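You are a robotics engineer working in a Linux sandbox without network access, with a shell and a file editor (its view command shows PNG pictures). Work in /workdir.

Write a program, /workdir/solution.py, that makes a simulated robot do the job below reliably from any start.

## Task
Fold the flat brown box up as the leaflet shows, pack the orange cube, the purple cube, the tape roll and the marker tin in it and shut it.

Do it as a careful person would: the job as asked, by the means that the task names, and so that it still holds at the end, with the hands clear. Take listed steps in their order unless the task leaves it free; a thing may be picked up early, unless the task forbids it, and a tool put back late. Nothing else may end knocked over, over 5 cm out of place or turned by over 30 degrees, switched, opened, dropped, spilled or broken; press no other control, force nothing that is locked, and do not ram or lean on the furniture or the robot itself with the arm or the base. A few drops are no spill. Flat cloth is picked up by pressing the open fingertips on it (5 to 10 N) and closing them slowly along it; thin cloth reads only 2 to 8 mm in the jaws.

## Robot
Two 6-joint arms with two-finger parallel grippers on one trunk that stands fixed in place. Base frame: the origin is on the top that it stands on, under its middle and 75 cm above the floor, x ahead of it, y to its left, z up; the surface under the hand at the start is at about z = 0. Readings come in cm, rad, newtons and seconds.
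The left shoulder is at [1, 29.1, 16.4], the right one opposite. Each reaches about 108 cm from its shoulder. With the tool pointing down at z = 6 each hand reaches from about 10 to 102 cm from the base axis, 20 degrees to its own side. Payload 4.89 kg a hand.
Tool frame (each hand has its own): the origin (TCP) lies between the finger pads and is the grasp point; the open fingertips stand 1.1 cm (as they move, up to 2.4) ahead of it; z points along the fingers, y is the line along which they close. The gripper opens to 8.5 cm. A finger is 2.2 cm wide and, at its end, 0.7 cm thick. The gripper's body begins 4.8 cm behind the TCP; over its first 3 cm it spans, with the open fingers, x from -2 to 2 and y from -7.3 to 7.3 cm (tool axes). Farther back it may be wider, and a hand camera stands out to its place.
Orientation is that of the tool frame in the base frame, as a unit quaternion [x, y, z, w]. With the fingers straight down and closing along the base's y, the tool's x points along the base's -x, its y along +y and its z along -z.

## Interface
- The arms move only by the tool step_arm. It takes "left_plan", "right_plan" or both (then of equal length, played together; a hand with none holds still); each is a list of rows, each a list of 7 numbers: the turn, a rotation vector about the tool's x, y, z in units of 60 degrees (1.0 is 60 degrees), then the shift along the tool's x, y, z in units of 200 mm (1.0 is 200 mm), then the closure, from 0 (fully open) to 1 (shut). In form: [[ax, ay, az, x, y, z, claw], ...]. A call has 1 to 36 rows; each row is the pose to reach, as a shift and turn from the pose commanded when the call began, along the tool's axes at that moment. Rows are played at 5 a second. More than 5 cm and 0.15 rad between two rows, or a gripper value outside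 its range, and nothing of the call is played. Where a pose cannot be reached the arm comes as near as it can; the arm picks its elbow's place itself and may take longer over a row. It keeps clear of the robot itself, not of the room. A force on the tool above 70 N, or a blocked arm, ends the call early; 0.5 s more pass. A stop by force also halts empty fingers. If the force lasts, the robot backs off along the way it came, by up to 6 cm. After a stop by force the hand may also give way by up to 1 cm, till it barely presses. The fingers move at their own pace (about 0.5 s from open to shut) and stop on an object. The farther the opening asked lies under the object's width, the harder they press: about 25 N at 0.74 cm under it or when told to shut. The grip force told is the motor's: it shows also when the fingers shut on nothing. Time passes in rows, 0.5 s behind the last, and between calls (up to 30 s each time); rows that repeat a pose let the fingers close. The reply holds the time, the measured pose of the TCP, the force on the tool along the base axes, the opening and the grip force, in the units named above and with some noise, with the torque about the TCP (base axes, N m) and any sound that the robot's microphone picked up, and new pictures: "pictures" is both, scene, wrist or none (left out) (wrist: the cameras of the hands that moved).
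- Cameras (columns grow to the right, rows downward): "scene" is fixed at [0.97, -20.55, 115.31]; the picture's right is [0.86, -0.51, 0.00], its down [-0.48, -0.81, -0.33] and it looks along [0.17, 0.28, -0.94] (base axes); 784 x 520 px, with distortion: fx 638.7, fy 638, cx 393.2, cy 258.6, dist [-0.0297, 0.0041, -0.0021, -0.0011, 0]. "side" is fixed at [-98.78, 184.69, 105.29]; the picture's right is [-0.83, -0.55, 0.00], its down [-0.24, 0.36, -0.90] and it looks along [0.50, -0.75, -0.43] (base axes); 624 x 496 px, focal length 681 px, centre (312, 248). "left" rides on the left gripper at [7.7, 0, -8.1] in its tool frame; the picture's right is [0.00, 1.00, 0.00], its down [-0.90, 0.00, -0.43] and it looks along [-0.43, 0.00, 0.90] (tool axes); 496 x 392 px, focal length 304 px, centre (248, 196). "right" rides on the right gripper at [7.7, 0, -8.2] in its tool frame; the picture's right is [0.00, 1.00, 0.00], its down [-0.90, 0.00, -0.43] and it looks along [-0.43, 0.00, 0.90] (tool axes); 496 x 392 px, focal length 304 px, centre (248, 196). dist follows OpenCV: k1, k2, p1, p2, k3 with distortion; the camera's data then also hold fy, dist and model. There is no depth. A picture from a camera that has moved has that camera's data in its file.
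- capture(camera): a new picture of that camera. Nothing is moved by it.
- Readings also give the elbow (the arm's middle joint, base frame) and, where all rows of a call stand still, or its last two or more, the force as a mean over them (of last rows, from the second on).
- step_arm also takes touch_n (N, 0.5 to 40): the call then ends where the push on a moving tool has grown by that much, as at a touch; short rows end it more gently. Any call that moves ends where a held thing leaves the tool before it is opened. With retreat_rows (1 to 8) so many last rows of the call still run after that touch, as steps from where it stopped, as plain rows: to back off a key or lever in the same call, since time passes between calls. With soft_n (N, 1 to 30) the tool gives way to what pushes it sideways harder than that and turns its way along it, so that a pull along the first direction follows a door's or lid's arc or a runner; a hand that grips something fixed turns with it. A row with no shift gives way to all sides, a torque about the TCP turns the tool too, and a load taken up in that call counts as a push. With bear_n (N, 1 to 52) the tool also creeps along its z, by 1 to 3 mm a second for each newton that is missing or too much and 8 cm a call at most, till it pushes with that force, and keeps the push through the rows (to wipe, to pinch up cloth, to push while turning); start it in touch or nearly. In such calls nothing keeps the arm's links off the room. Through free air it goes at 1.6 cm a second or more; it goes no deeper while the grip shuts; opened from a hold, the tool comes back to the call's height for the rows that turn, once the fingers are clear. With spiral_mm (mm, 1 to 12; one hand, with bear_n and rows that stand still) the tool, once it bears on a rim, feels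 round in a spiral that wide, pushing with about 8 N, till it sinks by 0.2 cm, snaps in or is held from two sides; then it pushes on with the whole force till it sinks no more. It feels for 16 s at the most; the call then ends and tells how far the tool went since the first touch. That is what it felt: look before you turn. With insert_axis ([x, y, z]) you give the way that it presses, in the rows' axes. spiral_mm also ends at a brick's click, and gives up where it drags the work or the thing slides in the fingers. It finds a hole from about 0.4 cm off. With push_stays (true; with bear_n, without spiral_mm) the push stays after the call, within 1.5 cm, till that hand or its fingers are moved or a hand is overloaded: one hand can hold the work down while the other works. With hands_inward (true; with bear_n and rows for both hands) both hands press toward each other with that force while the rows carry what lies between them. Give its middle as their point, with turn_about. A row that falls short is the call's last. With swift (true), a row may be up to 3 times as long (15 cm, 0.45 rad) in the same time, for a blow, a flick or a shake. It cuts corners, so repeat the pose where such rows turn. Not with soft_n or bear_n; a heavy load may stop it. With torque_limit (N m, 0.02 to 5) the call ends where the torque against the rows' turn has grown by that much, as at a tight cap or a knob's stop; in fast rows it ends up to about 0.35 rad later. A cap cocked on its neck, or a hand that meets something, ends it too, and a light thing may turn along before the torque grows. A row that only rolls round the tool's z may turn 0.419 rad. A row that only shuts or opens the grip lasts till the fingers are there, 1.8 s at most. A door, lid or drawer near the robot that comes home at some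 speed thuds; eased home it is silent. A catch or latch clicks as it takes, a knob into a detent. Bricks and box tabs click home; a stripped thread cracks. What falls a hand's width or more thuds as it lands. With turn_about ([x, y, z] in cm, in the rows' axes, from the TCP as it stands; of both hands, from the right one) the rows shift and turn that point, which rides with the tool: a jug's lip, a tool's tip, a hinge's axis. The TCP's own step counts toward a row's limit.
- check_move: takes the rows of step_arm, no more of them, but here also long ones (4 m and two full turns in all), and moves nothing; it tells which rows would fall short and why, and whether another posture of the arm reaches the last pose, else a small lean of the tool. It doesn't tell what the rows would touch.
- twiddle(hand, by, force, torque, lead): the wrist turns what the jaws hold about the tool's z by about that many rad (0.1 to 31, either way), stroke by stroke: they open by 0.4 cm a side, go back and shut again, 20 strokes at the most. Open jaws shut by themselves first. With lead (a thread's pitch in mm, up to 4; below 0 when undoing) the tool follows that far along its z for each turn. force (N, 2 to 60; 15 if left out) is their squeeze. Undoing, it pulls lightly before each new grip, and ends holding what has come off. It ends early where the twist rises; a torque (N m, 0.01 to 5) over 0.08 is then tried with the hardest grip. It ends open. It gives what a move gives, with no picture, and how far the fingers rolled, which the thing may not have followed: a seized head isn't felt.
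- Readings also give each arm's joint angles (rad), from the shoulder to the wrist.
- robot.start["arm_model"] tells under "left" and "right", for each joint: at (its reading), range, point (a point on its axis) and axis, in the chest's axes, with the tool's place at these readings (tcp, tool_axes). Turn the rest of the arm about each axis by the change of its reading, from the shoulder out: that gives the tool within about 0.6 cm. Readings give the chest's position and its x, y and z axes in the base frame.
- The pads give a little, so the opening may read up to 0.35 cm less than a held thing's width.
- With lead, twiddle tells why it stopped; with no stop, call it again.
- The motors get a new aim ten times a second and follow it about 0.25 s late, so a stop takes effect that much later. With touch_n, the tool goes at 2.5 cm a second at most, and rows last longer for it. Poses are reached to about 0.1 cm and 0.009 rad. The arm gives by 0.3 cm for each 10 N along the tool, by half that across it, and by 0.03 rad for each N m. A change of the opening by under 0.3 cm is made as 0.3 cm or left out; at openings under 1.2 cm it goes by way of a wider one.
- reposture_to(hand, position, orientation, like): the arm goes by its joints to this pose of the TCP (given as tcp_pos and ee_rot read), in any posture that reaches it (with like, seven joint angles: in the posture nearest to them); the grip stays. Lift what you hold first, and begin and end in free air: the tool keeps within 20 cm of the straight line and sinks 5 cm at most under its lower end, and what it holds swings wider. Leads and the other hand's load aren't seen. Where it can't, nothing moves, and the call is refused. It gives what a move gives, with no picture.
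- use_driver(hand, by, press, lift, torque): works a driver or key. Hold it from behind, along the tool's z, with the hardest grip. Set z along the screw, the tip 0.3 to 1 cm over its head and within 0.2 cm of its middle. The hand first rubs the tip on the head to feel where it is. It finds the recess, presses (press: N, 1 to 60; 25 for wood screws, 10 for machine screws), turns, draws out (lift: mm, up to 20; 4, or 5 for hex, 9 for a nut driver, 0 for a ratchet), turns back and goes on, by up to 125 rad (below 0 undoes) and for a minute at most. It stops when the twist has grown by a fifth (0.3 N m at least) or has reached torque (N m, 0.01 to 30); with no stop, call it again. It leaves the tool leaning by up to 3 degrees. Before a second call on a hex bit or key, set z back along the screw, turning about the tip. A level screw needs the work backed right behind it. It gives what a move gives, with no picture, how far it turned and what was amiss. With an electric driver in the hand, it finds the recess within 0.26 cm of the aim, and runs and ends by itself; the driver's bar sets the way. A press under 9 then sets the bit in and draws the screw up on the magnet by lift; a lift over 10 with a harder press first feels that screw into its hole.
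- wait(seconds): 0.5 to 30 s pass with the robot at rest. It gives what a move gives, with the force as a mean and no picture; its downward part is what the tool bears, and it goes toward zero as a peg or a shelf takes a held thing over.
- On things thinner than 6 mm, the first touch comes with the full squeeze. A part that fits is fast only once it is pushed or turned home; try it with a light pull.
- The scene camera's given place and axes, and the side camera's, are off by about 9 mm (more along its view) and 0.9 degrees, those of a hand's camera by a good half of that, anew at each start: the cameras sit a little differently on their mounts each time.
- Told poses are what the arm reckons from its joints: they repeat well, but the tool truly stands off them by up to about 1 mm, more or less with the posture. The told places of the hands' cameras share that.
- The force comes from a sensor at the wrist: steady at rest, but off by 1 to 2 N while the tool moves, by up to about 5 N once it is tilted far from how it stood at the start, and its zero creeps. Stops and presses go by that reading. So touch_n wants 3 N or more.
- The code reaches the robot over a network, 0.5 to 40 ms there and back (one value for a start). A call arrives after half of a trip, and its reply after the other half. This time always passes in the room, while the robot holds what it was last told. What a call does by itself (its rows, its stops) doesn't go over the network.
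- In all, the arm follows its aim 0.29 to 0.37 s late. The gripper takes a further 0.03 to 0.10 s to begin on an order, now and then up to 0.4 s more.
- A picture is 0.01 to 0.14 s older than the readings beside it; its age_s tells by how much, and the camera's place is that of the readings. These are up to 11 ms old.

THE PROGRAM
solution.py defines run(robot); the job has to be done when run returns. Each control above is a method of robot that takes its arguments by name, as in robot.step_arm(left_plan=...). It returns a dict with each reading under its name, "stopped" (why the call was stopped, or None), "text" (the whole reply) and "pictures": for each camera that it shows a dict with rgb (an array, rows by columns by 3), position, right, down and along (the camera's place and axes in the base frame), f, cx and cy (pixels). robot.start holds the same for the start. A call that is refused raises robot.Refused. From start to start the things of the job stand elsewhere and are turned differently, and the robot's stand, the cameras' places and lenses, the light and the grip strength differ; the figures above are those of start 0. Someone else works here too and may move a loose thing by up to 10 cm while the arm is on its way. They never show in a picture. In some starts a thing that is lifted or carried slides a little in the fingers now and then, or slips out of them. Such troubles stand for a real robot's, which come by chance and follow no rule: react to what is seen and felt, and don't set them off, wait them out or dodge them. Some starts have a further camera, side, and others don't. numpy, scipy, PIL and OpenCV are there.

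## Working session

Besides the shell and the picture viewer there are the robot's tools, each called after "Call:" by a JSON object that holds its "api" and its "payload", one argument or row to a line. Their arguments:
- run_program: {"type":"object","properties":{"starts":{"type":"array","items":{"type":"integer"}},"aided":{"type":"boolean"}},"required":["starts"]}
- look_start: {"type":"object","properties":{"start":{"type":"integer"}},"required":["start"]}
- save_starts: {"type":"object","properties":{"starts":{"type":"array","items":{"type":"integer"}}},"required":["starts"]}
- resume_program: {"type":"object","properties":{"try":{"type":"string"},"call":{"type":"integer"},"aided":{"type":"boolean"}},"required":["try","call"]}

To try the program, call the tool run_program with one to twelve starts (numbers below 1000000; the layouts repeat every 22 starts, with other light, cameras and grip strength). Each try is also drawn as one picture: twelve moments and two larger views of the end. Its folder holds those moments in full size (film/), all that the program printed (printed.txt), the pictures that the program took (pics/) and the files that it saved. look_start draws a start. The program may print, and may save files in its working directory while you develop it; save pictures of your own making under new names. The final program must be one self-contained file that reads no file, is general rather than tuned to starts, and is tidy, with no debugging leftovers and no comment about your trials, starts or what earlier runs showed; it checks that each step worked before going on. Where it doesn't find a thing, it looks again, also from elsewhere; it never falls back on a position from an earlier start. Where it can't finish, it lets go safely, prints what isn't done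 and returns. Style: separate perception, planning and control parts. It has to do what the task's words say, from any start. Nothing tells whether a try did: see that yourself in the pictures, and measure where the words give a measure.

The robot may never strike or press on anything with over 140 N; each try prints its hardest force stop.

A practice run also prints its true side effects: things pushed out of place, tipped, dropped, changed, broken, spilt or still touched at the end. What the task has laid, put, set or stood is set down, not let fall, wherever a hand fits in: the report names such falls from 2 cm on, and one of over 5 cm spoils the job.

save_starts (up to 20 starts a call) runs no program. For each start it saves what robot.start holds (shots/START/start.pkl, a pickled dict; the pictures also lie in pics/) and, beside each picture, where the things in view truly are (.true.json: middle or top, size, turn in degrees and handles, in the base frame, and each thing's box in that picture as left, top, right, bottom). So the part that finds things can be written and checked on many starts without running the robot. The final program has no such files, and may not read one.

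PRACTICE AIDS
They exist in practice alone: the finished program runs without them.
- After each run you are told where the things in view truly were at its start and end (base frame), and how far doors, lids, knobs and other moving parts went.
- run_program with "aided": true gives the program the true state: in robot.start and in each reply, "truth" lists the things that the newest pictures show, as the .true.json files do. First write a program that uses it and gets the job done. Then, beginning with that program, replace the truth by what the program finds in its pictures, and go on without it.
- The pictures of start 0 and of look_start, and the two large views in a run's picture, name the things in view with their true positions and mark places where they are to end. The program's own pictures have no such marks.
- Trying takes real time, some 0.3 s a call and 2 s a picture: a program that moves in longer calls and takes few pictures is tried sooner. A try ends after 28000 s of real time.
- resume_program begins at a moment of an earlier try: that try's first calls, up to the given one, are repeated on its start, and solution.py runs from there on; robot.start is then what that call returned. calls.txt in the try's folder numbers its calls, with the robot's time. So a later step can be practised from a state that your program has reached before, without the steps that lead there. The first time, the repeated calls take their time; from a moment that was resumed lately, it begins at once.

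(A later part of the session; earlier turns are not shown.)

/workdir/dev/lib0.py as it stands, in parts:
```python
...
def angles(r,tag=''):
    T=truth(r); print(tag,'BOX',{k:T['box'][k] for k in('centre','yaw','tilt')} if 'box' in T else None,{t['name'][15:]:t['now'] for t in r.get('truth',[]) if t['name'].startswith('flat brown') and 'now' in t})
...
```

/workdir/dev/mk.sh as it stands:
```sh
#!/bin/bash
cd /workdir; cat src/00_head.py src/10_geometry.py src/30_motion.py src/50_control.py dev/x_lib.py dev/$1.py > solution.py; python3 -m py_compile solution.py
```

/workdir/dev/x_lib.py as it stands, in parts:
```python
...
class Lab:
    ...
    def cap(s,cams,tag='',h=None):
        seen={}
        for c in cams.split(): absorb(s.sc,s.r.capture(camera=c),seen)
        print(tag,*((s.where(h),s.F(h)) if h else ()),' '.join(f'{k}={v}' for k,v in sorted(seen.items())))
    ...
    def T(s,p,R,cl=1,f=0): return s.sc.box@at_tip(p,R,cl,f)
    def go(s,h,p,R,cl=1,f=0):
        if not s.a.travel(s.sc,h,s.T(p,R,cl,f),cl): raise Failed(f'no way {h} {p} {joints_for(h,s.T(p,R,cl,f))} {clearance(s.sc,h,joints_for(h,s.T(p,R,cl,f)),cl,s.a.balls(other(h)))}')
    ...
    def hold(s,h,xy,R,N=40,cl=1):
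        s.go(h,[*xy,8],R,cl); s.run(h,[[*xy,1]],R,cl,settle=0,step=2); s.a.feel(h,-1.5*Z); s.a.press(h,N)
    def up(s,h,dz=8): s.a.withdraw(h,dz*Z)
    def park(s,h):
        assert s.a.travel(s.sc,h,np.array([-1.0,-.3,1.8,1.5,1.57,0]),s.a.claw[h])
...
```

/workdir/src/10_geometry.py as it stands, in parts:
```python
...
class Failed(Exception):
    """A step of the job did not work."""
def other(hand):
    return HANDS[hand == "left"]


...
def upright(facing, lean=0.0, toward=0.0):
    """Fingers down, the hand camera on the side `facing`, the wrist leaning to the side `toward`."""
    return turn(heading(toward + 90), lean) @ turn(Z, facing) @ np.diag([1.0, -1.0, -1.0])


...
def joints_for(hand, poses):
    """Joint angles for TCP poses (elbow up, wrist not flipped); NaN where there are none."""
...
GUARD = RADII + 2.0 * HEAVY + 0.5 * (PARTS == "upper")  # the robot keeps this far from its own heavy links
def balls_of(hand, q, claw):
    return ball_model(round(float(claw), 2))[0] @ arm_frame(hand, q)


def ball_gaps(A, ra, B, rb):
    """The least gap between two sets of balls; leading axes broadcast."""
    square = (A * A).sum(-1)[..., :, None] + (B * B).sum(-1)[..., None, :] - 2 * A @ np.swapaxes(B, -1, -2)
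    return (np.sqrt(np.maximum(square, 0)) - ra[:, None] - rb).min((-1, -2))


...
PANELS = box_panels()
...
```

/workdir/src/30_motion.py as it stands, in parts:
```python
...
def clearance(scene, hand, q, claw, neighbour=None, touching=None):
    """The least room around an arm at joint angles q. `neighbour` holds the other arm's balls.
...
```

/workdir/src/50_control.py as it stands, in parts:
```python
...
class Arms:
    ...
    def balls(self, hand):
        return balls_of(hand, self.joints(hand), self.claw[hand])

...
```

```bash
cd /workdir; cat src/00_head.py src/10_geometry.py
```

```text
"""Fold the flat box as its leaflet shows, pack the four goods in it and shut it.

Parts: geometry, models, perception, planning, control, and the job's steps.
Lengths are in cm, forces in N, joint angles in rad and all other angles in degrees.
"""
from collections import namedtuple
from dataclasses import dataclass, field, replace
from functools import lru_cache
from itertools import product

import cv2
import numpy as np
from scipy import ndimage, optimize
from scipy.spatial.transform import Rotation


# ======================================================================================
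# Geometry
# ======================================================================================
X, Y, Z = np.eye(3)
HANDS = ("left", "right")


class Failed(Exception):
    """A step of the job did not work."""


def other(hand):
    return HANDS[hand == "left"]


def unit(v):
    v = np.asarray(v, float)
    return v / np.linalg.norm(v, axis=-1, keepdims=True)


def wrap(deg, period=360.0):
    return (deg + period / 2) % period - period / 2


def heading(deg):
    return np.array([np.cos(np.radians(deg)), np.sin(np.radians(deg)), 0.0])


def turn(axis, deg):
    """Rotation matrix about a unit axis."""
    k = np.array([[0, -axis[2], axis[1]], [axis[2], 0, -axis[0]], [-axis[1], axis[0], 0]], float)
    a = np.radians(deg)
    return np.eye(3) + np.sin(a) * k + (1 - np.cos(a)) * k @ k


def pose(p=(0, 0, 0), R=np.eye(3)):
    T = np.eye(4)
    T[:3, :3], T[:3, 3] = R, p
    return T


def planar(x, y, yaw):
    return pose((x, y, 0), turn(Z, yaw))


def yaw_of(T):
    return np.degrees(np.arctan2(T[1, 0], T[0, 0]))


def hinge(point, axis, deg):
    R = turn(axis, deg)
    return pose(point - R @ point, R)


def apply(T, points):
    return np.asarray(points, float) @ T[:3, :3].T + T[:3, 3]


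def shifted(T, by):
    T = np.array(T)
    T[..., :3, 3] += by
    return T


def blend(A, B, share):
    """The pose that lies this share of the way from A to B."""
    spin = Rotation.from_matrix(A[:3, :3].T @ B[:3, :3]).as_rotvec()
    return pose(A[:3, 3] + share * (B - A)[:3, 3], A[:3, :3] @ Rotation.from_rotvec(share * spin).as_matrix())


def gap(A, B):
    """Distance (cm) and angle (rad) between two poses."""
    cos = (np.trace(A[:3, :3].T @ B[:3, :3]) - 1) / 2
    return np.linalg.norm((A - B)[:3, 3]), np.arccos(np.clip(cos, -1, 1))


def upright(facing, lean=0.0, toward=0.0):
    """Fingers down, the hand camera on the side `facing`, the wrist leaning to the side `toward`."""
    return turn(heading(toward + 90), lean) @ turn(Z, facing) @ np.diag([1.0, -1.0, -1.0])


# ======================================================================================
# Models: the arms
# ======================================================================================
MIRROR = {"left": -1.0, "right": 1.0}
SHOULDER = {"left": np.array([6.0, 42.0, 16.4]), "right": np.array([6.0, -42.0, 16.4])}
UPPER_ARM, FOREARM, WRIST_LINK, TOOL_LENGTH = 42.5, 39.2, 10.0, 24.2
SHOULDER_OUT, ELBOW_IN, WRIST_OUT = 13.8, 13.1, 12.7
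JOINT_LOW = np.array([-2.9, -1.6, 0.3, -1.1, 0.35, -3.0])
JOINT_HIGH = np.array([2.9, 1.9, 2.82, 4.7, 2.8, 3.0])
FULL_OPENING = 8.5


def opening(claw):
    return FULL_OPENING * (1 - claw)


def claw_for(width):
    return float(np.clip(1 - width / FULL_OPENING, 0, 1))


def tip_ahead(claw):
    """How far the fingertips stand ahead of the TCP."""
    return np.interp(claw, [0, 0.25, 0.5, 0.75, 1], [1.1, 1.7, 2.12, 2.33, 2.36])


def at_tip(point, R, claw=1.0, finger=0):
    """The TCP pose that puts the end of one finger (+1, -1), or the middle of both (0), at a point."""
    offset = [0, finger * (opening(claw) / 2 + 0.35), tip_ahead(claw)]
    return pose(np.asarray(point, float) - R @ offset, R)


def joints_for(hand, poses):
    """Joint angles for TCP poses (elbow up, wrist not flipped); NaN where there are none."""
    s, side_step = MIRROR[hand], SHOULDER_OUT - ELBOW_IN + WRIST_OUT
    x, t = poses[..., :3, 0], poses[..., :3, 2]
    r = poses[..., :3, 3] - TOOL_LENGTH * t - SHOULDER[hand]
    dot = lambda a, b: (a * b).sum(-1)
    with np.errstate(invalid="ignore"):
        phi = np.arctan2(r[..., 1], r[..., 0]) - s * np.arcsin(side_step / np.hypot(r[..., 0], r[..., 1]))
        phi = (phi + np.pi) % (2 * np.pi) - np.pi
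        u = np.stack([np.cos(phi), np.sin(phi), 0 * phi], -1)
        psi = np.arctan2(-dot(t, u), -t[..., 2])
        d = u * np.cos(psi)[..., None] - Z * np.sin(psi)[..., None]
        out, up = dot(r, u) - WRIST_LINK * np.cos(psi), r[..., 2] + WRIST_LINK * np.sin(psi)
        elbow = np.arccos((out ** 2 + up ** 2 - UPPER_ARM ** 2 - FOREARM ** 2) / (2 * UPPER_ARM * FOREARM))
        lift = np.arctan2(out, up) - np.arctan2(FOREARM * np.sin(elbow), UPPER_ARM + FOREARM * np.cos(elbow))
        bend = np.arccos(s * (t[..., 1] * u[..., 0] - t[..., 0] * u[..., 1]))
        roll = s * np.arctan2(dot(np.cross(-d, x), t), dot(-d, x))
    return np.stack([s * phi, lift, elbow, lift + elbow - psi, bend, roll], -1)


def arm_frame(hand, q):
    """The vectors that the arm's links run along: shoulder point, up, the joints' common axis, upper
    arm, forearm, wrist link, and the tool's x, y and z."""
    s = MIRROR[hand]
    sin, cos = (lambda a: np.sin(a)[..., None]), (lambda a: np.cos(a)[..., None])
    phi, fore, psi = s * q[..., 0], q[..., 1] + q[..., 2], q[..., 1] + q[..., 2] - q[..., 3]
    u, a = X * cos(phi) + Y * sin(phi), s * (Y * cos(phi) - X * sin(phi))
    d = u * cos(psi) - Z * sin(psi)
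    t = a * cos(q[..., 4]) - (u * sin(psi) + Z * cos(psi)) * sin(q[..., 4])
    x = -d * cos(q[..., 5]) - s * np.cross(t, d) * sin(q[..., 5])
    return np.stack([SHOULDER[hand] + 0 * u, Z + 0 * u, a, u * sin(q[..., 1]) + Z * cos(q[..., 1]),
                     u * sin(fore) + Z * cos(fore), d, x, np.cross(t, x), t], -2)


TCP_MIX = np.array([1, 0, SHOULDER_OUT - ELBOW_IN + WRIST_OUT, UPPER_ARM, FOREARM, WRIST_LINK, 0, 0, TOOL_LENGTH])


def tcp_for(hand, q):
    frame = arm_frame(hand, q)
    T = np.zeros(q.shape[:-1] + (4, 4))
    T[..., :3, :3], T[..., :3, 3], T[..., 3, 3] = np.swapaxes(frame[..., 6:, :], -1, -2), TCP_MIX @ frame, 1
    return T


@lru_cache(None)
def ball_model(claw):
    """The arm as balls: their middles as mixes of arm_frame's vectors, their radii and their parts."""
    inner, wrist = SHOULDER_OUT - ELBOW_IN, TCP_MIX[2]
    balls = [("base", 7.0, 1, z, 0, 0, 0, 0, 0, 0, 0) for z in (-11, -5, 1)]
    balls += [("shoulder", 6.0, 1, 0, a, 0, 0, 0, 0, 0, 0) for a in (7, 11.5, 15.8)]
    balls += [("upper", 5.0, 1, 0, SHOULDER_OUT, h, 0, 0, 0, 0, 0) for h in np.linspace(6, 38, 8)]
    balls += [("elbow", 5.7, 1, 0, a, UPPER_ARM, 0, 0, 0, 0, 0) for a in (2.5, 8.5, 14.5)]
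    balls += [("fore", 4.0, 1, 0, inner, UPPER_ARM, h, 0, 0, 0, 0) for h in np.linspace(5, 35, 8)]
    balls += [("wrist", 4.1, 1, 0, inner + a, UPPER_ARM, FOREARM, 0, 0, 0, 0) for a in (-2, 2, 6, 10)]
    balls += [("wrist", 4.1, 1, 0, wrist, UPPER_ARM, FOREARM, d, 0, 0, 0) for d in (-1, 3, 7, 11)]
    balls += [("wrist", 4.1, 1, 0, wrist, UPPER_ARM, FOREARM, WRIST_LINK, 0, 0, t) for t in (-2, 4)]
    half, tip, knuckle = opening(claw) / 2, tip_ahead(claw), 6.0 - claw
    hand = [("hand", 3.9, 0, 0, z) for z in (-16.5, -13.3, -10.3)]
    hand += [("hand", 1.9, 8.2, 0, -9.2), ("hand", 1.0, 5.5, 0, -10.5), ("hand", 1.9, -3.7, 0, -9.2),
             ("hand", 2.0, 0, 0, -6.6)]
    for s in (1, -1):
        hand += [("hand", 1.8, 0, s * knuckle, -6.6), ("hand", 2.0, 0, s * 2.8, -6.6),
                 ("hand", 1.6, 0, s * (half + 1.8 + knuckle) / 2, (tip - 11.8) / 2),
                 ("link", 1.6, 0, s * (half + 1.6), tip - 5.2),
                 ("pad", 1.1, 0, s * (half + 0.5), tip - 2.9), ("pad", 1.0, 0, s * (half + 0.4), tip - 1.0)]
    balls += [(part, r, *TCP_MIX[:6], x, y, TOOL_LENGTH + z) for part, r, x, y, z in hand]
    return np.array([b[2:] for b in balls], float), np.array([b[1] for b in balls]), np.array([b[0] for b in balls])


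RADII, PARTS = ball_model(0.0)[1:]
HEAVY = np.isin(PARTS, ("base", "shoulder", "upper"))
GRIPPER = np.isin(PARTS, ("hand", "link", "pad"))
GUARD = RADII + 2.0 * HEAVY + 0.5 * (PARTS == "upper")  # the robot keeps this far from its own heavy links


def balls_of(hand, q, claw):
    return ball_model(round(float(claw), 2))[0] @ arm_frame(hand, q)


def ball_gaps(A, ra, B, rb):
    """The least gap between two sets of balls; leading axes broadcast."""
    square = (A * A).sum(-1)[..., :, None] + (B * B).sum(-1)[..., None, :] - 2 * A @ np.swapaxes(B, -1, -2)
    return (np.sqrt(np.maximum(square, 0)) - ra[:, None] - rb).min((-1, -2))


POST = np.array([(-0.5, 0, 1, 5.0)] + [(x, 0, 9, 3.0) for x in (-9, -6, -3, 0, 2.5)]
                + [(-0.265 * (z - 10), 0, z, 2.6) for z in range(12, 100, 3)])  # the robot's camera post


# ======================================================================================
# Models: the box, in its own frame (x to its right, y toward the lid, z up from the table)
# ======================================================================================
CARD = 0.3


def mirrored(half):
    return list(half) + [(-x, y) for x, y in reversed(half)]


def box_panels():
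    """Each panel's parent, a point on its crease, the crease's axis and its outline when flat."""
    panels = {
        "floor": (None, (0, 0), X, mirrored([(9.4, -9.9), (9.4, 9.9)])),
        "front": ("floor", (0, -9.9), -X, mirrored([(9.4, -14.9), (9.4, -9.9)])),
        "rim": ("front", (0, -14.9), -X, mirrored([(9.05, -15.55), (9.05, -14.9)])),
        "inner": ("rim", (0, -15.55), -X, mirrored([(8.8, -20.35), (9.05, -15.55)])),
        "back": ("floor", (0, 9.9), X, mirrored([(9.25, 9.9), (9.25, 15.0)])),
        "lid": ("back", (0, 15.0), X, mirrored([(9.0, 15.0), (9.0, 33.5)])),
        "flap": ("lid", (0, 33.5), X, mirrored([(8.4, 33.5), (7.35, 37.6)])),
    }
    for s, name in ((1, "right"), (-1, "left")):
        flip = lambda points, sy=1: [(s * x, sy * y) for x, y in points]
        ear = [(9.65, 9.55), (14.25, 9.55), (14.25, 13.6), (13.3, 15.4), (9.65, 15.4)]
        wing = [(9.0, 15.3), (10.4, 15.9), (12.1, 17.7), (13.2, 20.0), (13.2, 31.2), (9.0, 32.8)]
        panels[name + " side"] = ("floor", (9.4 * s, 0), -s * Y, flip([(9.4, -9.7), (14.4, -9.7), (14.4, 9.7), (9.4, 9.7)]))
        panels[name + " front ear"] = (name + " side", (0, -9.55), -X, flip(ear, -1))
        panels[name + " back ear"] = (name + " side", (0, 9.55), X, flip(ear))
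        panels[name + " wing"] = ("lid", (9.0 * s, 0), -s * Y, flip(wing))
    return {name: Panel(parent, np.array([*point, CARD / 2]), axis, np.array(outline))
            for name, (parent, point, axis, outline) in panels.items()}


Panel = namedtuple("Panel", "parent point axis outline")
PANELS = box_panels()


def panel_frame(name, angles):
    """The transform from the flat blank to where this panel is with the creases at these angles."""
    panel = PANELS[name]
    if panel.parent is None:
        return np.eye(4)
    return panel_frame(panel.parent, angles) @ hinge(panel.point, panel.axis, angles.get(name, 0.0))


def box_blocks(box, angles):
    """The panels as blocks: (pose of the middle, half sizes)."""
    blocks = []
    for name, panel in PANELS.items():
        low, high = panel.outline.min(0), panel.outline.max(0)
        middle = pose([*(low + high) / 2, CARD / 2])
        blocks.append((box @ panel_frame(name, angles) @ middle, np.array([*(high - low) / 2, CARD / 2])))
    return blocks


def block_distance(points, block):
    T, half = block
    over = np.abs((points - T[:3, 3]) @ T[:3, :3]) - half
    return np.sqrt((np.maximum(over, 0) ** 2).sum(-1)) + np.minimum(over.max(-1), 0)


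# The leaflet's stand, in its own frame: x from the middle of its foot away from the reader.
LEAFLET_WIDTH, LEAFLET_DEPTH, LEAFLET_HEIGHT = 42.0, 19.3, 26.5
TRAY_SIZE, TRAY_FLOOR, TRAY_RIM = np.array([21.0, 24.0]), 0.4, 1.3


def leaflet_distance(points, leaflet):
    local = (points - leaflet[:3, 3]) @ leaflet[:3, :3]
    face = unit([-LEAFLET_HEIGHT, 0, LEAFLET_DEPTH])
    section = np.maximum.reduce([local @ face, -local[..., 0], local[..., 0] - LEAFLET_DEPTH,
                                 local[..., 2] - LEAFLET_HEIGHT])
    beside = np.abs(local[..., 1]) - LEAFLET_WIDTH / 2
    return np.hypot(np.maximum(section, 0), np.maximum(beside, 0)) + np.minimum(np.maximum(section, beside), 0)
```

```bash
cd /workdir; cat src/30_motion.py src/50_control.py
```

```text
# ======================================================================================
# Planning: free space
# ======================================================================================
@dataclass
class Scene:
    """What is known of the things on the table."""
    box: np.ndarray = None
    angles: dict = field(default_factory=dict)
    leaflet: np.ndarray = None
    tray: np.ndarray = None

    def furniture_distance(self, points):
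        """Distance to the leaflet and to the tray with its goods."""
        distance = np.full(points.shape[:-1], 99.0)
        if self.leaflet is not None:
            distance = leaflet_distance(points, self.leaflet)
        if self.tray is not None:
            for half in ([*TRAY_SIZE / 2, TRAY_RIM], [*TRAY_SIZE / 2 - 2.0, 4.0]):
                distance = np.minimum(distance, block_distance(points, (self.tray, np.array(half))))
        return distance

    def box_distance(self, points, skip=()):
        distance = np.full(points.shape[:-1], 99.0)
        if self.box is not None:
            for name, block in zip(PANELS, box_blocks(self.box, self.angles)):
                if name not in skip:
                    distance = np.minimum(distance, block_distance(points, block))
        return distance


def own_clearance(hand, q, balls):
    """How far an arm is from its joints' ends (1 cm for 0.03 rad), from itself and from the post."""
    far = GRIPPER | (PARTS == "wrist")
    fore = PARTS == "fore"
    room = np.minimum.reduce([
        1 + np.minimum(q - JOINT_LOW, JOINT_HIGH - q).min(-1) / 0.03,
        ball_gaps(balls[..., far, :], RADII[far], balls[..., HEAVY, :], GUARD[HEAVY]),
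        ball_gaps(balls[..., GRIPPER, :], RADII[GRIPPER], balls[..., fore, :], RADII[fore] + 0.5),
        ball_gaps(balls[..., 6:, :], RADII[6:], POST[:, :3], POST[:, 3] + 0.5)])
    return np.nan_to_num(room, nan=-99.0)


def clearance(scene, hand, q, claw, neighbour=None, touching=None):
    """The least room around an arm at joint angles q. `neighbour` holds the other arm's balls.
    With `touching` (the panels being worked on) the fingers may meet the table and the box."""
    balls = balls_of(hand, q, claw)
    moving, radii, parts = balls[..., 3:, :], RADII[3:], PARTS[3:]
    solid = np.minimum(scene.box_distance(moving, touching or ()), moving[..., 2]) - radii
    if touching is not None:
        solid = solid[..., ~np.isin(parts, ("pad", "link"))]
    room = np.minimum.reduce([own_clearance(hand, q, balls), solid.min(-1),
                              (scene.furniture_distance(moving) - radii).min(-1)])
    if neighbour is not None:
        room = np.minimum(room, ball_gaps(balls, GUARD, neighbour, GUARD))
    return np.nan_to_num(room, nan=-99.0)


def joint_line(a, b, step=0.04):
    return np.linspace(a, b, int(np.abs(b - a).max() / step) + 2)


def find_route(room_at, start, goal, tries=400):
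    """Joint-space corners of a free way from start to goal (two trees that grow toward each other).
    The way keeps 2.5 cm of room, less only near ends that have less. Returns None if there is none."""
    rng = np.random.default_rng(0)
    ends = np.array([start, goal])
    end_room = np.minimum(room_at(ends) - 0.25, 2.5)

    def free_part(a, b):
        line = joint_line(a, b)
        from_ends = np.linalg.norm(line[:, None] - ends, axis=-1)
        needed = np.minimum((end_room + 2.5 * from_ends).min(1), 2.5)
        blocked = np.flatnonzero(room_at(line) < needed)
        return (line, True) if len(blocked) == 0 else (line[:blocked[0]], False)

    if free_part(start, goal)[1]:
        return [start, goal]
    trees = [[[start]], [[goal]]]
    for k in range(tries):
        target = blend_joints(start, goal, rng.uniform()) + rng.normal(0, 0.25 + 0.5 * k / tries, 6) * [1, 1, 1, 1, 0.6, 2]
        joined = []
        for tree in trees:
            branch = min(tree, key=lambda way: np.linalg.norm(way[-1] - target))
            line, whole = free_part(branch[-1], target)
            if len(line) > 2:
                tree.append(branch + [line[-1] if whole else line[-2]])
                target = tree[-1][-1]
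            joined.append(tree[-1] if len(line) > 2 and (whole or not joined) else None)
        if all(way is not None for way in joined):
            way = joined[0] + joined[1][-2::-1]
            way = way if way[0] is start else way[::-1]
            for _ in range(30):
                dense = np.concatenate([joint_line(a, b, 0.15)[:-1] for a, b in zip(way, way[1:])] + [[goal]])
                i, j = np.sort(rng.integers(len(dense), size=2))
                if j > i + 1 and free_part(dense[i], dense[j])[1]:
                    way = [*dense[:i + 1], *dense[j:]]
            return way
        trees.reverse()
    return None


def blend_joints(a, b, share):
    return a + share * (b - a)


# ======================================================================================
# Control
# ======================================================================================
class Arms:
    """Moves the hands by poses in the base frame and keeps track of what they were told."""
    MAX_ROWS = 36

    def __init__(self, robot):
        self.robot, self.reply = robot, robot.start
        self.aim = {hand: self.pose(hand) for hand in HANDS}
        self.claw = {hand: round(claw_for(self.width(hand)), 1) for hand in HANDS}
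        self.pressing = {hand: 0.0 for hand in HANDS}

    def pose(self, hand):
        return pose(self.reply[hand + "_tcp_pos"], Rotation.from_quat(self.reply[hand + "_ee_rot"]).as_matrix())

    def joints(self, hand):
        return np.delete(self.reply[hand + "_joint angles"], 2)

    def force(self, hand):
        return np.array(self.reply[hand + "_contact_force"])

    def width(self, hand):
        return self.reply[hand + "_grip_width"]

    def tip(self, hand):
        return apply(self.pose(hand), [0, 0, tip_ahead(self.claw[hand])])

    def balls(self, hand):
        return balls_of(hand, self.joints(hand), self.claw[hand])

    def heard(self, word):
        return word in self.reply["text"]

    def play(self, hand, rows, **options):
        """Plays rows of (pose, claw). Returns whether a touch that was asked for ended them."""
        for first in range(0, len(rows), self.MAX_ROWS):
            part, back = rows[first:first + self.MAX_ROWS], np.linalg.inv(self.aim[hand])
            plan = [[*Rotation.from_matrix((back @ T)[:3, :3]).as_rotvec() / (np.pi / 3), *(back @ T)[:3, 3] / 20, claw]
                    for T, claw in part]
            self.reply = self.robot.step_arm(**{hand + "_plan": np.array(plan).tolist()}, **options)
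            self.aim[hand], self.claw[hand] = part[-1]
            self.pressing[hand] = options.get("bear_n", 0.0)
            stopped = self.reply["stopped"]
            if stopped or "out of reach" in self.reply["text"]:
                self.aim[hand] = self.pose(hand)
                if stopped and "as much as was asked" in stopped:
                    return True
                raise Failed(f"the {hand} hand's move ended early ({stopped or 'out of reach'})")
        return False

    def follow(self, hand, poses, claw=None, step=4.0, settle=0, **options):
        """Goes through poses in straight lines, at most `step` cm a row, and stands for `settle` rows."""
        claws = np.broadcast_to(self.claw[hand] if claw is None else claw, len(poses))
        rows, last, last_claw = [], self.aim[hand], self.claw[hand]
        for T, new_claw in zip(poses, claws):
            distance, angle = gap(last, T)
            count = int(max(distance / step, angle / min(0.13, 0.06 * step + 0.02))) + 1
            rows += [(blend(last, T, k / count), float(last_claw + (new_claw - last_claw) * k / count))
                     for k in range(1, count + 1)]
            last, last_claw = rows[-1]
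        return self.play(hand, rows + rows[-1:] * settle, **options)

    def shift(self, hand, by, **options):
        return self.follow(hand, [shifted(self.aim[hand], by)], **options)

    def feel(self, hand, by, force=4.0, step=0.25):
        """Moves slowly until the hand touches something; returns whether it did."""
        return self.shift(hand, by, step=step, touch_n=force)

    def grip(self, hand, claw):
        self.play(hand, [(self.aim[hand], claw)] * 3)

    def press(self, hand, force):
        """Bears on what is under the fingertips and keeps doing so while the other hand works."""
        self.play(hand, [(self.aim[hand], self.claw[hand])] * 10, bear_n=force, push_stays=True)
        self.aim[hand] = self.pose(hand)

    def withdraw(self, hand, by):
        """Moves off from a contact, then takes the measured pose as the aim."""
        sunk = 0.035 * self.pressing[hand] * self.aim[hand][:3, 2]
        self.aim[hand] = shifted(self.aim[hand], sunk)
        self.shift(hand, np.asarray(by) - sunk, step=2.0)
        self.aim[hand] = self.pose(hand)

    def travel(self, scene, hand, goal, claw):
        """Takes a hand through free space to a pose, or to joint angles. Returns False if no way is free."""
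        start, neighbour = self.joints(hand), self.balls(other(hand))
        end = goal if goal.ndim == 1 else joints_for(hand, goal)
        claws = {self.claw[hand], claw}
        room_at = lambda q: np.min([clearance(scene, hand, q, c, neighbour) for c in claws], axis=0)
        way = find_route(room_at, start, end) if room_at(end) > 0 else None
        if way is None:
            return False
        dense = tcp_for(hand, np.concatenate([joint_line(a, b, 0.008) for a, b in zip(way, way[1:])]))
        self.aim[hand] = last = self.pose(hand)
        rows = []
        for k, T in enumerate(dense):
            distance, angle = gap(last, T)
            if distance > 3.0 or angle > 0.11 or k == len(dense) - 1:
                rows.append((T, claw))
                last = T
        self.play(hand, rows + rows[-1:])
        self.aim[hand] = self.pose(hand)
        return True
```

```bash
cd /workdir; cat dev/x_lib.py dev/x1.py
```

```text
np.set_printoptions(precision=2,suppress=True,linewidth=200)
NAMES={'front wall':'front','wall top':'rim','inner wall':'inner','back wall':'back','lid flap':'flap','right lid wing':'right wing','left lid wing':'left wing'}
def absorb(sc,r,seen=None):
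    for t in r.get('truth',[]):
        n=t['name']
        if n=='flat brown box':
            sc.box=planar(*t['centre'][:2],t['yaw'])
            if seen is not None: seen['BOX']=(*t['centre'],t['yaw'],t['tilt'])
        elif n.startswith('flat brown') and 'now' in t:
            n=NAMES.get(n[15:],n[15:]); sc.angles[n]=t['now']
            if seen is not None and abs(t['now'])>.5: seen[n.replace('right','R').replace('left','L')]=t['now']
        elif n=='flat box leaflet': sc.leaflet=planar(*t['centre'][:2],t['yaw']+90)@pose([-LEAFLET_DEPTH/2,0,0])
        elif n=='goods tray': sc.tray=planar(*t['centre'][:2],t['yaw'])
class Lab:
    def __init__(s,robot,angles={},leaflet=None,box=None):
        s.r=robot; s.a=Arms(robot); s.sc=Scene(); s.sc.angles.update(angles)
        if leaflet: s.sc.leaflet=planar(*leaflet[:2],leaflet[2]+90)@pose([-LEAFLET_DEPTH/2,0,0])
        if box: s.sc.box=planar(*box)
        absorb(s.sc,robot.start)
    def cap(s,cams,tag='',h=None):
        seen={}
        for c in cams.split(): absorb(s.sc,s.r.capture(camera=c),seen)
        print(tag,*((s.where(h),s.F(h)) if h else ()),' '.join(f'{k}={v}' for k,v in sorted(seen.items())))
    def where(s,h): return apply(np.linalg.inv(s.sc.box),s.a.tip(h))
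    def F(s,h): return s.sc.box[:3,:3].T@s.a.force(h)
    def T(s,p,R,cl=1,f=0): return s.sc.box@at_tip(p,R,cl,f)
    def go(s,h,p,R,cl=1,f=0):
        if not s.a.travel(s.sc,h,s.T(p,R,cl,f),cl): raise Failed(f'no way {h} {p} {joints_for(h,s.T(p,R,cl,f))} {clearance(s.sc,h,joints_for(h,s.T(p,R,cl,f)),cl,s.a.balls(other(h)))}')
    def run(s,h,pts,R,cl=1,f=0,**kw):
        cls=np.broadcast_to(cl,len(pts)); kw.setdefault('settle',3); kw.setdefault('step',.8)
        r=s.a.follow(h,[s.T(p,R,c,f) for p,c in zip(pts,cls)],cls,**kw)
        if 'sound' in s.a.reply['text'] or 'click' in s.a.reply['text']: print('SOUND',[l for l in s.a.reply['text'].split('\n') if 'sound' in l or 'click' in l])
        return r
    def hold(s,h,xy,R,N=40,cl=1):
        s.go(h,[*xy,8],R,cl); s.run(h,[[*xy,1]],R,cl,settle=0,step=2); s.a.feel(h,-1.5*Z); s.a.press(h,N)
    def up(s,h,dz=8): s.a.withdraw(h,dz*Z)
    def park(s,h):
        assert s.a.travel(s.sc,h,np.array([-1.0,-.3,1.8,1.5,1.57,0]),s.a.claw[h])
    def edge(s,h,p,out,R,N=5):
        """touch the table outside an edge, then the edge; returns the tip's place"""
        p=np.array(p,float); s.go(h,p+1.4*out+8*Z,R); s.run(h,[p+1.4*out+.7*Z],R,step=2,settle=0)
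        assert s.a.feel(h,-1.3*Z); assert s.a.feel(h,s.sc.box[:3,:3]@out*-1.6,N,.15); return s.where(h)
    def side(s,h,sg,y,R,peak=138,cam=None):
        e=s.edge(h,[14.4*sg,y,0],X*sg,R); M=np.array([sg,1,1]); x0=e[0]*sg; z0=e[2]; print('edge',e)
        arc=[[x0-5+4.5*np.cos(t),y,z0-.05+4.5*np.sin(t)]*M for t in np.radians(np.linspace(0,100,21))]
        s.run(h,[arc[0],arc[0]]+arc,R)
        s.run(h,[[x0-5+3.9*np.cos(t),y,.15+3.9*np.sin(t)]*M for t in np.radians(np.linspace(100,peak,8))],R); s.cap(cam,peak,h)
        s.run(h,[[11,y,3.5]*M,[13,y,3.5]*M,[13,y,9]*M],R,step=1.5); s.cap(cam,'free')
def run(robot):
    L=Lab(robot); a=L.a
    L.park('right')
    R=upright(180)
    L.go('left',[2,5,8],R); L.run('left',[[2,5,1]],R,settle=0,step=2); a.feel('left',-1.5*Z); a.shift('left',-.35*Z,settle=3)
    L.cap('left','pressed','left')
    for k in range(2):
        a.shift('left',[4,3,0],step=1,settle=2); L.cap('left','drag1','left')
    for k in range(2):
        a.shift('left',[2.5,6,0],step=2,settle=2); L.cap('left','drag2','left')
    a.shift('left',.2*Z,settle=3)
    for k in range(2):
        a.shift('left',[1,3,0],step=1,settle=2); L.cap('left','light','left')
    L.up('left'); L.cap('left')
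    L.hold('left',(-6.5,2),upright(180,12,160))
    L.side('right',1,1,upright(-90),cam='left')
    L.up('left'); L.park('right')
    L.hold('left',(6.5,3),upright(0,12,30)@turn(Z,-20))
    L.side('right',-1,3,upright(-90),cam='left')
```

Call:
{"api": "run_program", "payload": {
  "starts": [11],
  "aided": true
}}

```text
start 11: the program ran to its end; ended at 100 s after 49 calls; force stops 0; side effects: parcel is still touched; picture: runs/013_start11/film.png
truly, at the start (base frame, cm): flat brown box middle [9.6, -22.1, 0.2], turned 10.0 degrees; orange cube middle [13.2, -61.8, 2.1], turned -40.0 degrees; flat brown box inside top [9.6, -22.0, 0.3], turned 10.0 degrees; purple cube middle [19.5, -68.7, 2.1], turned -52.0 degrees; tape roll middle [5.4, -68.9, 1.4], turned -47.0 degrees; marker tin middle [11.8, -75.8, 1.9], turned -47.0 degrees; flat box leaflet middle [49.2, -23.0, 13.3], turned -90.0 degrees; small white box middle [48.1, 10.1, 3.4], turned -90.0 degrees; mailer box lid middle [74.0, -39.7, 7.5], turned to -0.0 degrees (shut 0.0, open 125.0); violet test lamp middle [43.6, -83.6, 4.2], turned 142.0 degrees; flat brown box right back ear middle [19.1, -7.8, 0.2], turned to 0.0 degrees (shut 90.0, open 0.0); large mailer box middle [77.2, -39.8, 4.1], turned -91.0 degrees; flat brown box right side middle [21.3, -20.0, 0.2], turned to 0.0 degrees (shut 90.0, open 0.0); test lamp switch middle [41.7, -86.1, 3.0], turned to 7.0 degrees (shut -7.0, open 7.0); flat brown box right lid wing middle [15.9, 4.1, 0.2], turned to 0.0 degrees (shut 90.0, open 0.0); flat brown box right front ear middle [23.5, -32.3, 0.2], turned to -0.0 degrees (shut 90.0, open 0.0)
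truly, at the end (base frame, cm): flat brown box middle [22.5, -5.9, 0.2], turned 17.0 degrees; flat brown box inside top [22.4, -5.7, 0.3], turned 17.0 degrees; purple cube middle [19.5, -68.7, 2.1], turned -52.0 degrees; tape roll middle [5.4, -68.9, 1.4], turned -47.0 degrees; marker tin middle [11.8, -75.8, 1.9], turned -47.0 degrees; flat brown box right side middle [32.3, -2.9, 2.5], turned to 70.6 degrees (shut 90.0, open 0.0); flat brown box left side middle [12.7, -8.8, 2.5], turned to 70.3 degrees (shut 90.0, open 0.0); flat brown box right back ear middle [28.8, 8.9, 2.5], turned to -1.1 degrees (shut 90.0, open 0.0); flat brown box back wall middle [18.9, 6.0, 0.2], turned to 0.4 degrees (shut 90.0, open 0.0); flat brown box left back ear middle [9.1, 3.0, 2.5], turned to -1.3 degrees (shut 90.0, open 0.0); flat brown box right front ear middle [35.9, -14.9, 2.5], turned to -1.1 degrees (shut 90.0, open 0.0); flat brown box front wall middle [26.1, -17.8, 0.2], turned to 0.0 degrees (shut 90.0, open 0.0); flat brown box left front ear middle [16.2, -20.8, 2.5], turned to -1.3 degrees (shut 90.0, open 0.0); flat brown box wall top middle [26.9, -20.5, 0.2], turned to 0.0 degrees (shut 90.0, open 0.0); flat brown box right lid wing middle [25.8, 20.9, 0.2], turned to 0.0 degrees (shut 90.0, open 0.0); flat brown box lid middle [15.5, 17.4, 0.2], turned to -0.4 degrees (shut 90.0, open 0.0)
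truly, parts that move: mailer box lid turns from 0 (shut) to 125 (open) degrees: -0 at the start, -0 to -0 on the way, -0 at the end; flat brown box right back ear turns from 90 (shut) to 0 (open) degrees: 0 at the start, -2.7 to 0.2 on the way, -1.1 at the end; flat brown box right side turns from 90 (shut) to 0 (open) degrees: 0 at the start, 0 to 135.8 on the way, 70.6 at the end; test lamp switch turns from -7 (shut) to 7 (open) degrees: 7 at the start, 7 to 7 on the way, 7 at the end; flat brown box right lid wing turns from 90 (shut) to 0 (open) degrees: 0 at the start, 0 to 0 on the way, 0 at the end; flat brown box right front ear turns from 90 (shut) to 0 (open) degrees: -0 at the start, -2.7 to 0.2 on the way, -1.1 at the end; flat brown box back wall turns from 90 (shut) to 0 (open) degrees: -0 at the start, -0 to 0.4 on the way, 0.4 at the end; flat brown box left side turns from 90 (shut) to 0 (open) degrees: 0 at the start, 0 to 135.3 on the way, 70.3 at the end
pressed [2.   4.99 0.31] [-0.31  2.29  8.6 ] BOX=(9.6, -22.1, 0.2, 10.0, 0)
drag1 [3.13 5.68 0.32] [-2.55 -0.52  7.8 ] BOX=(12.7, -20.1, 0.2, 11.0, 0)
drag1 [4.24 6.37 0.31] [-2.94 -1.83  8.4 ] BOX=(15.9, -18.1, 0.2, 12.0, 0)
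drag2 [5.29 8.2  0.31] [-1.88 -3.26 10.2 ] BOX=(17.9, -14.2, 0.2, 13.0, 0)
drag2 [6.16 9.57 0.33] [-2.7  -3.11 11.7 ] BOX=(20.3, -9.9, 0.2, 15.0, 0)
light [ 6.7  10.42  0.32] [-1.47 -2.59  7.1 ] BOX=(21.2, -7.8, 0.2, 16.0, 0)
light [ 7.08 11.11  0.31] [-1.8  -1.44  7.1 ] BOX=(22.2, -5.6, 0.2, 17.0, 0)
 BOX=(22.2, -5.6, 0.2, 17.0, 0)
edge [15.04  0.97  0.08]
138 [7.17 1.22 3.02] [1.95 0.55 6.9 ] BOX=(22.3, -5.8, 0.1, 17.0, 0) R back ear=-2.7 R front ear=-2.7 R side=135.8
free BOX=(22.3, -5.8, 0.2, 17.0, 0) R back ear=-1.2 R front ear=-1.2 R side=70.6
edge [-14.88   2.94   0.03]
138 [-6.96  3.22  3.16] [ 1.77 -1.06  8.6 ] BOX=(22.5, -5.9, 0.1, 17.0, 0) L back ear=-1.8 L front ear=-1.8 L side=135.3 R back ear=-1.1 R front ear=-1.1 R side=70.6
free BOX=(22.5, -5.9, 0.2, 17.0, 0) L back ear=-1.3 L front ear=-1.3 L side=70.3 R back ear=-1.1 R front ear=-1.1 R side=70.6
```

```bash
cd /workdir; ls runs/013_start11 runs/013_start11/pics runs/013_start11/film; cat runs/013_start11/calls.txt | cut -c1-150 | tail -12; ls view; cat dev/m.py
```

```text
runs/013_start11:
calls.txt
film
film.png
pics
printed.txt
solution.py

runs/013_start11/film:
00_0s.png
01_13s.png
02_19s.png
03_31s.png
04_40s.png
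05_52s.png
06_57s.png
07_71s.png
08_77s.png
09_88s.png
10_94s.png
11_100s.png

runs/013_start11/pics:
000_left.json
000_left.png
000_right.json
000_right.png
000_scene.json
000_scene.png
000_side.json
000_side.png
007_left.json
007_left.png
010_left.json
010_left.png
012_left.json
012_left.png
014_left.json
014_left.png
017_left.json
017_left.png
020_left.json
020_left.png
023_left.json
023_left.png
025_left.json
025_left.png
040_left.json
040_left.png
043_left.json
043_left.png
062_left.json
062_left.png
065_left.json
065_left.png
38 72.6 s step_arm
39 74.1 s step_arm
40 76.7 s step_arm
41 83.2 s step_arm
42 84.6 s step_arm
43 86.1 s step_arm
44 88.5 s step_arm
45 94.3 s step_arm
46 97.1 s step_arm
47 97.1 s capture
48 100.2 s step_arm
49 100.2 s capture
a.png
b.png
c.png
d.png
scene0.png
scene10.png
import sys,cv2,numpy as np
# usage: m.py out cols scale files...
out,cols,sc=sys.argv[1],int(sys.argv[2]),float(sys.argv[3]); fs=sys.argv[4:]
ims=[cv2.imread(f) for f in fs]
h,w=int(ims[0].shape[0]*sc),int(ims[0].shape[1]*sc)
M=np.zeros(((len(ims)+cols-1)//cols*h,cols*w,3),np.uint8)
for i,(f,im) in enumerate(zip(fs,ims)):
    im=cv2.resize(im,(w,h),interpolation=cv2.INTER_CUBIC if sc>1 else cv2.INTER_AREA)
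    im=np.clip(im.astype(float)*min(2.0,235/np.percentile(im,99)),0,255).astype(np.uint8)
    cv2.putText(im,f.split('/')[-1][:-4],(4,14),0,0.5,(0,255,255),1)
    M[i//cols*h:(i//cols+1)*h,i%cols*w:(i%cols+1)*w]=im
cv2.imwrite('/workdir/view/'+out+'.png',M)
```

View /workdir/runs/013_start11/film.png

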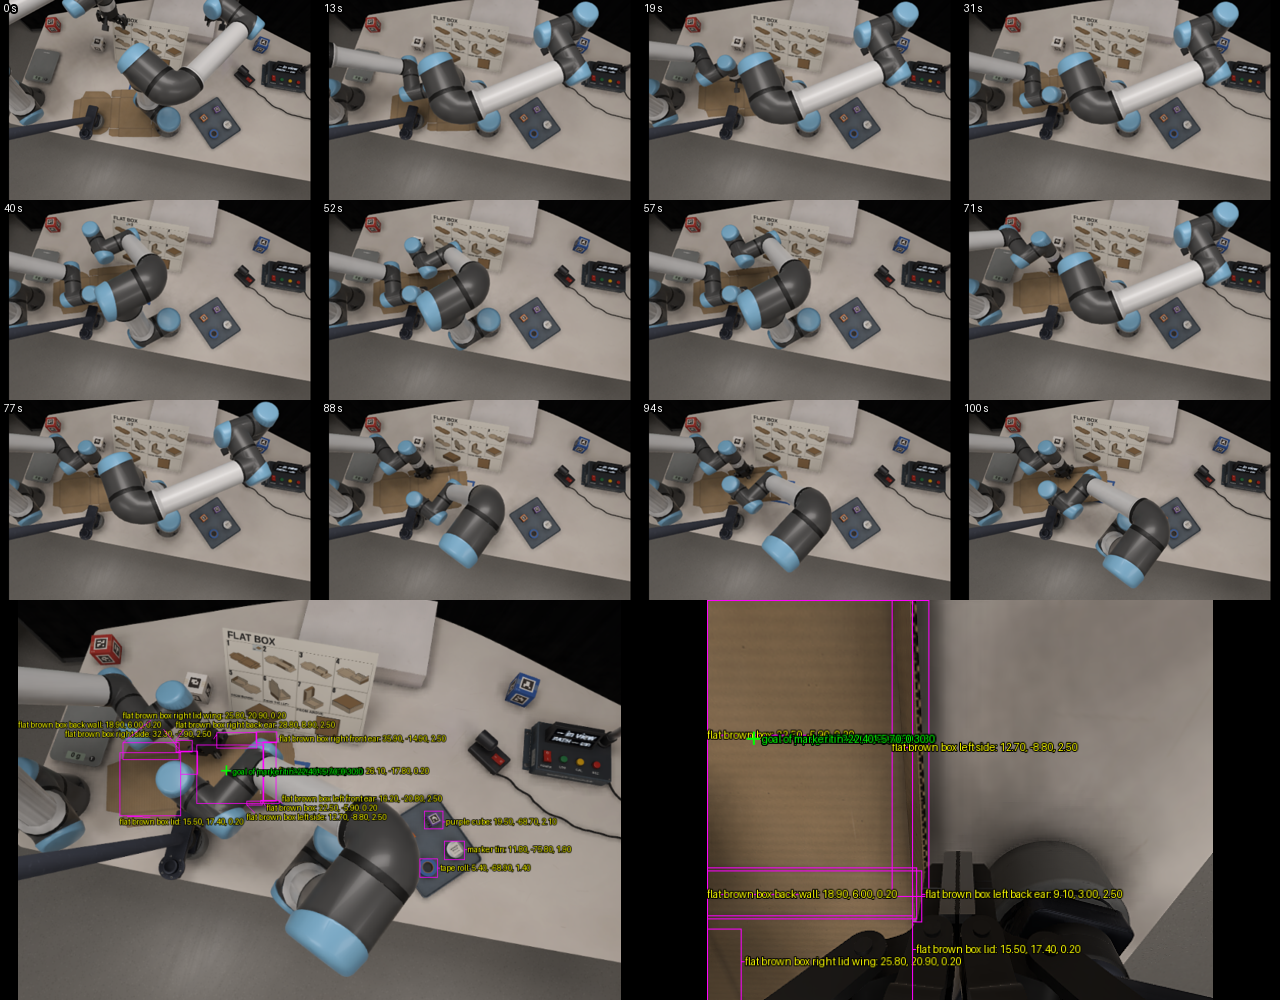

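```bash
cd /workdir; cat >> dev/x_lib.py <<'EOF'
    def pair(s,w,pts,Rs,holds,cl=1,f=0,touch=tuple(PANELS),keep=False):
        """pick worker orientation and holder pose"""
        h=other(w); cls=np.broadcast_to(cl,len(pts))
        W=np.array([[s.T(p,R,c,f) for p,c in zip(pts,cls)] for R in Rs]); qw=joints_for(w,W)
        rw=np.min([clearance(s.sc,w,qw[:,k],cls[k],None,touch) for k in range(len(pts))],0)
        rw[np.nan_to_num(np.abs(np.diff(qw,axis=1))).max((1,2))>2.5]=-99
        bw=np.stack([balls_of(w,qw[:,k],cls[k]) for k in range(len(pts))],1)
        if keep:
            g=np.nan_to_num(ball_gaps(bw,GUARD,s.a.balls(h),GUARD).min(1),nan=-99); sc=np.minimum(rw,g); i=np.argmax(sc); print('keep',i,sc[i].round(1)); return Rs[i],sc[i]
        H=[(xy,upright(fa,le,to),(fa,le,to)) for xy in holds for fa in range(0,360,45) for le,to in [(0,0)]+[(l,t) for l in (12,24) for t in range(0,360,45)]]
        qh=joints_for(h,np.array([s.T([*xy,.3],R) for xy,R,_ in H])); rh=clearance(s.sc,h,qh,1,None,('floor',) if abs(holds[0][1])<10 else ('lid',))
        ok=np.flatnonzero(rh>.5); bh=balls_of(h,qh[ok],1); best=(-99,)
        for i in np.flatnonzero(rw>0):
            g=ball_gaps(bh[:,None],GUARD,bw[i][None],GUARD).min(1)
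            sc=np.minimum(np.minimum(np.minimum(g,rh[ok]+1),rw[i]+1),3.5)-.03*np.array([H[j][2][1] for j in ok])-.01*i+.02*np.minimum(g,10); j=np.argmax(sc)
            if sc[j]>best[0]: best=(sc[j],i,ok[j],g[j])
        if len(best)==1: raise Failed(f'no pair {rw} {len(ok)}')
        _,i,j,g=best; print('pair',w,'R#',i,'room',rw[i].round(1),'hold',H[j][0],H[j][2],rh[j].round(1),'gap',g.round(1))
        return Rs[i],H[j][0],H[j][1]
    def away(s,h):
        if s.a.pressing[h]: s.up(h,9)
        s.park(h)
    def ear_path(s,sx,sy,peak=150,r=4.0,z=2.8):
        side=s.sc.angles[('right' if sx>0 else 'left')+' side']; cx=9.4+3.8*np.cos(np.radians(side))
        return [np.array([sx*(cx-r*np.sin(t)),sy*(9.55+r*np.cos(t)),z]) for t in np.radians(np.linspace(-45,peak-15,16))]
EOF
cat > dev/x2.py <<'EOF'
def run(robot):
    L=Lab(robot,{'right side':70.6,'left side':70.3},(49.2,-23,-90),(22.5,-5.9,17)); a=L.a; a.pressing['left']=40
    Rs=[upright(f) for f in range(0,360,45)]
    for w,sy in (('right',-1),('left',1)):
        h=other(w); L.away(h)
        for sx in (1,-1):
            P=L.ear_path(sx,sy)
            R,room=L.pair(w,P[::3],Rs,None,keep=True)
            if not a.pressing[h] or room<1:
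                R,xy,Rh=L.pair(w,P[::3],Rs,[(x,-sy*y) for x in (-4,0,4) for y in (3,)])
                if a.pressing[h]: L.up(h)
                L.away(w); L.hold(h,xy,Rh,20)
            L.go(w,P[0]+6*Z,R); L.run(w,P[:1],R,step=2,settle=0); L.run(w,P[:9],R); L.cap(w+' '+h,'mid',w)
            L.run(w,P[9:],R); L.cap(w+' '+h,'peak',w)
            L.run(w,P[:8:-1]+[P[8]+7*Z],R,step=1.5); L.cap(w+' '+h,'free')
    L.away(h)
EOF
dev/mk.sh x2
```

```text
(no output)
```

Call:
{"api": "resume_program", "payload": {
  "try": "013_start11",
  "call": 49,
  "aided": true
}}

```text
start 11: the program crashed; ended at 174 s after 27 calls; force stops 0; side effects: parcel is still touched; picture: runs/014_start11/film.png
truly, at the start (base frame, cm): flat brown box middle [9.6, -22.1, 0.2], turned 10.0 degrees; orange cube middle [13.2, -61.8, 2.1], turned -40.0 degrees; flat brown box inside top [9.6, -22.0, 0.3], turned 10.0 degrees; purple cube middle [19.5, -68.7, 2.1], turned -52.0 degrees; tape roll middle [5.4, -68.9, 1.4], turned -47.0 degrees; marker tin middle [11.8, -75.8, 1.9], turned -47.0 degrees; flat box leaflet middle [49.2, -23.0, 13.3], turned -90.0 degrees; small white box middle [48.1, 10.1, 3.4], turned -90.0 degrees; mailer box lid middle [74.0, -39.7, 7.5], turned to -0.0 degrees (shut 0.0, open 125.0); violet test lamp middle [43.6, -83.6, 4.2], turned 142.0 degrees; flat brown box right back ear middle [19.1, -7.8, 0.2], turned to 0.0 degrees (shut 90.0, open 0.0); large mailer box middle [77.2, -39.8, 4.1], turned -91.0 degrees; flat brown box right side middle [21.3, -20.0, 0.2], turned to 0.0 degrees (shut 90.0, open 0.0); test lamp switch middle [41.7, -86.1, 3.0], turned to 7.0 degrees (shut -7.0, open 7.0); flat brown box right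 lid wing middle [15.9, 4.1, 0.2], turned to 0.0 degrees (shut 90.0, open 0.0); flat brown box right front ear middle [23.5, -32.3, 0.2], turned to -0.0 degrees (shut 90.0, open 0.0)
truly, at the end (base frame, cm): flat brown box middle [22.4, -5.9, 0.2], turned 17.0 degrees; orange cube middle [13.2, -61.8, 2.1], turned -40.0 degrees; flat brown box inside top [22.4, -5.8, 0.3], turned 17.0 degrees; purple cube middle [19.5, -68.7, 2.1], turned -52.0 degrees; tape roll middle [5.4, -68.9, 1.4], turned -47.0 degrees; marker tin middle [11.8, -75.8, 1.9], turned -47.0 degrees; flat brown box left front ear middle [16.1, -20.9, 2.5], turned to -1.2 degrees (shut 90.0, open 0.0); flat brown box right side middle [32.5, -2.9, 2.4], turned to 63.9 degrees (shut 90.0, open 0.0); flat brown box back wall middle [18.8, 6.0, 0.2], turned to 0.1 degrees (shut 90.0, open 0.0); flat brown box right back ear middle [29.0, 8.9, 2.4], turned to -1.1 degrees (shut 90.0, open 0.0); flat brown box left side middle [12.6, -8.9, 2.5], turned to 70.2 degrees (shut 90.0, open 0.0); flat brown box right front ear middle [32.8, -13.2, 3.7], turned to 83.8 degrees (shut 90.0, open 0.0); flat brown box front wall middle [26.0, -17.9, 0.2], turned to 0.0 degrees (shut 90.0, open 0.0); flat brown box wall top middle [26.8, -20.6, 0.2], turned to -0.0 degrees (shut 90.0, open 0.0); flat brown box inner wall middle [27.6, -23.2, 0.2], turned to -0.0 degrees (shut 90.0, open 0.0); flat brown box left back ear middle [9.0, 3.0, 2.5], turned to -1.3 degrees (shut 90.0, open 0.0)
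truly, parts that move: mailer box lid turns from 0 (shut) to 125 (open) degrees: -0 at the start, -0 to -0 on the way, -0 at the end; flat brown box right back ear turns from 90 (shut) to 0 (open) degrees: 0 at the start, -2.7 to 0.2 on the way, -1.1 at the end; flat brown box right side turns from 90 (shut) to 0 (open) degrees: 0 at the start, 0 to 135.8 on the way, 63.9 at the end; test lamp switch turns from -7 (shut) to 7 (open) degrees: 7 at the start, 7 to 7 on the way, 7 at the end; flat brown box right lid wing turns from 90 (shut) to 0 (open) degrees: 0 at the start, 0 to 0 on the way, 0 at the end; flat brown box right front ear turns from 90 (shut) to 0 (open) degrees: -0 at the start, -2.7 to 157.6 on the way, 83.8 at the end; flat brown box back wall turns from 90 (shut) to 0 (open) degrees: -0 at the start, -0 to 0.4 on the way, 0.1 at the end; flat brown box left side turns from 90 (shut) to 0 (open) degrees: 0 at the start, 0 to 135.3 on the way, 70.2 at the end
keep 4 1.6
pair right R# 4 room 1.6 hold (-4, 3) (45, 0, 0) 3.6 gap 3.7
mid [  7.77 -12.07   2.81] [ 0.75 -0.96  0.4 ] BOX=(22.4, -5.9, 0.2, 17.0, 0) L back ear=-1.3 L front ear=-1.3 L side=70.2 R back ear=-1.1 R front ear=65.9 R side=88.8
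peak [ 7.84 -6.69  2.84] [-0.15 -0.48  0.1 ] BOX=(22.4, -5.9, 0.2, 17.0, 0) L back ear=-1.3 L front ear=-1.3 L side=70.2 R back ear=-1.1 R front ear=157.6 R side=63.9
free BOX=(22.4, -5.9, 0.2, 17.0, 0) L back ear=-1.3 L front ear=-1.3 L side=70.2 R back ear=-1.1 R front ear=83.8 R side=63.9
keep 6 0.6
pair right R# 0 room 0.7 hold (4, 3) (135, 0, 0) 4.1 gap 4.3
Traceback (most recent call last):
  File "solution.py", line 590, in run
    L.go(w,P[0]+6*Z,R); L.run(w,P[:1],R,step=2,settle=0); L.run(w,P[:9],R); L.cap(w+' '+h,'mid',w)
                        ~~~~~^^^^^^^^^^^^^^^^^^^^^^^^^^^
  File "solution.py", line 535, in run
    r=s.a.follow(h,[s.T(p,R,c,f) for p,c in zip(pts,cls)],cls,**kw)
  File "solution.py", line 459, in follow
    return self.play(hand, rows + rows[-1:] * settle, **options)
           ~~~~~~~~~^^^^^^^^^^^^^^^^^^^^^^^^^^^^^^^^^^^^^^^^^^^^
  File "solution.py", line 446, in play
    raise Failed(f"the {hand} hand's move ended early ({stopped or 'out of reach'})")
<run_path>.Failed: the right hand's move ended early (out of reach)
```

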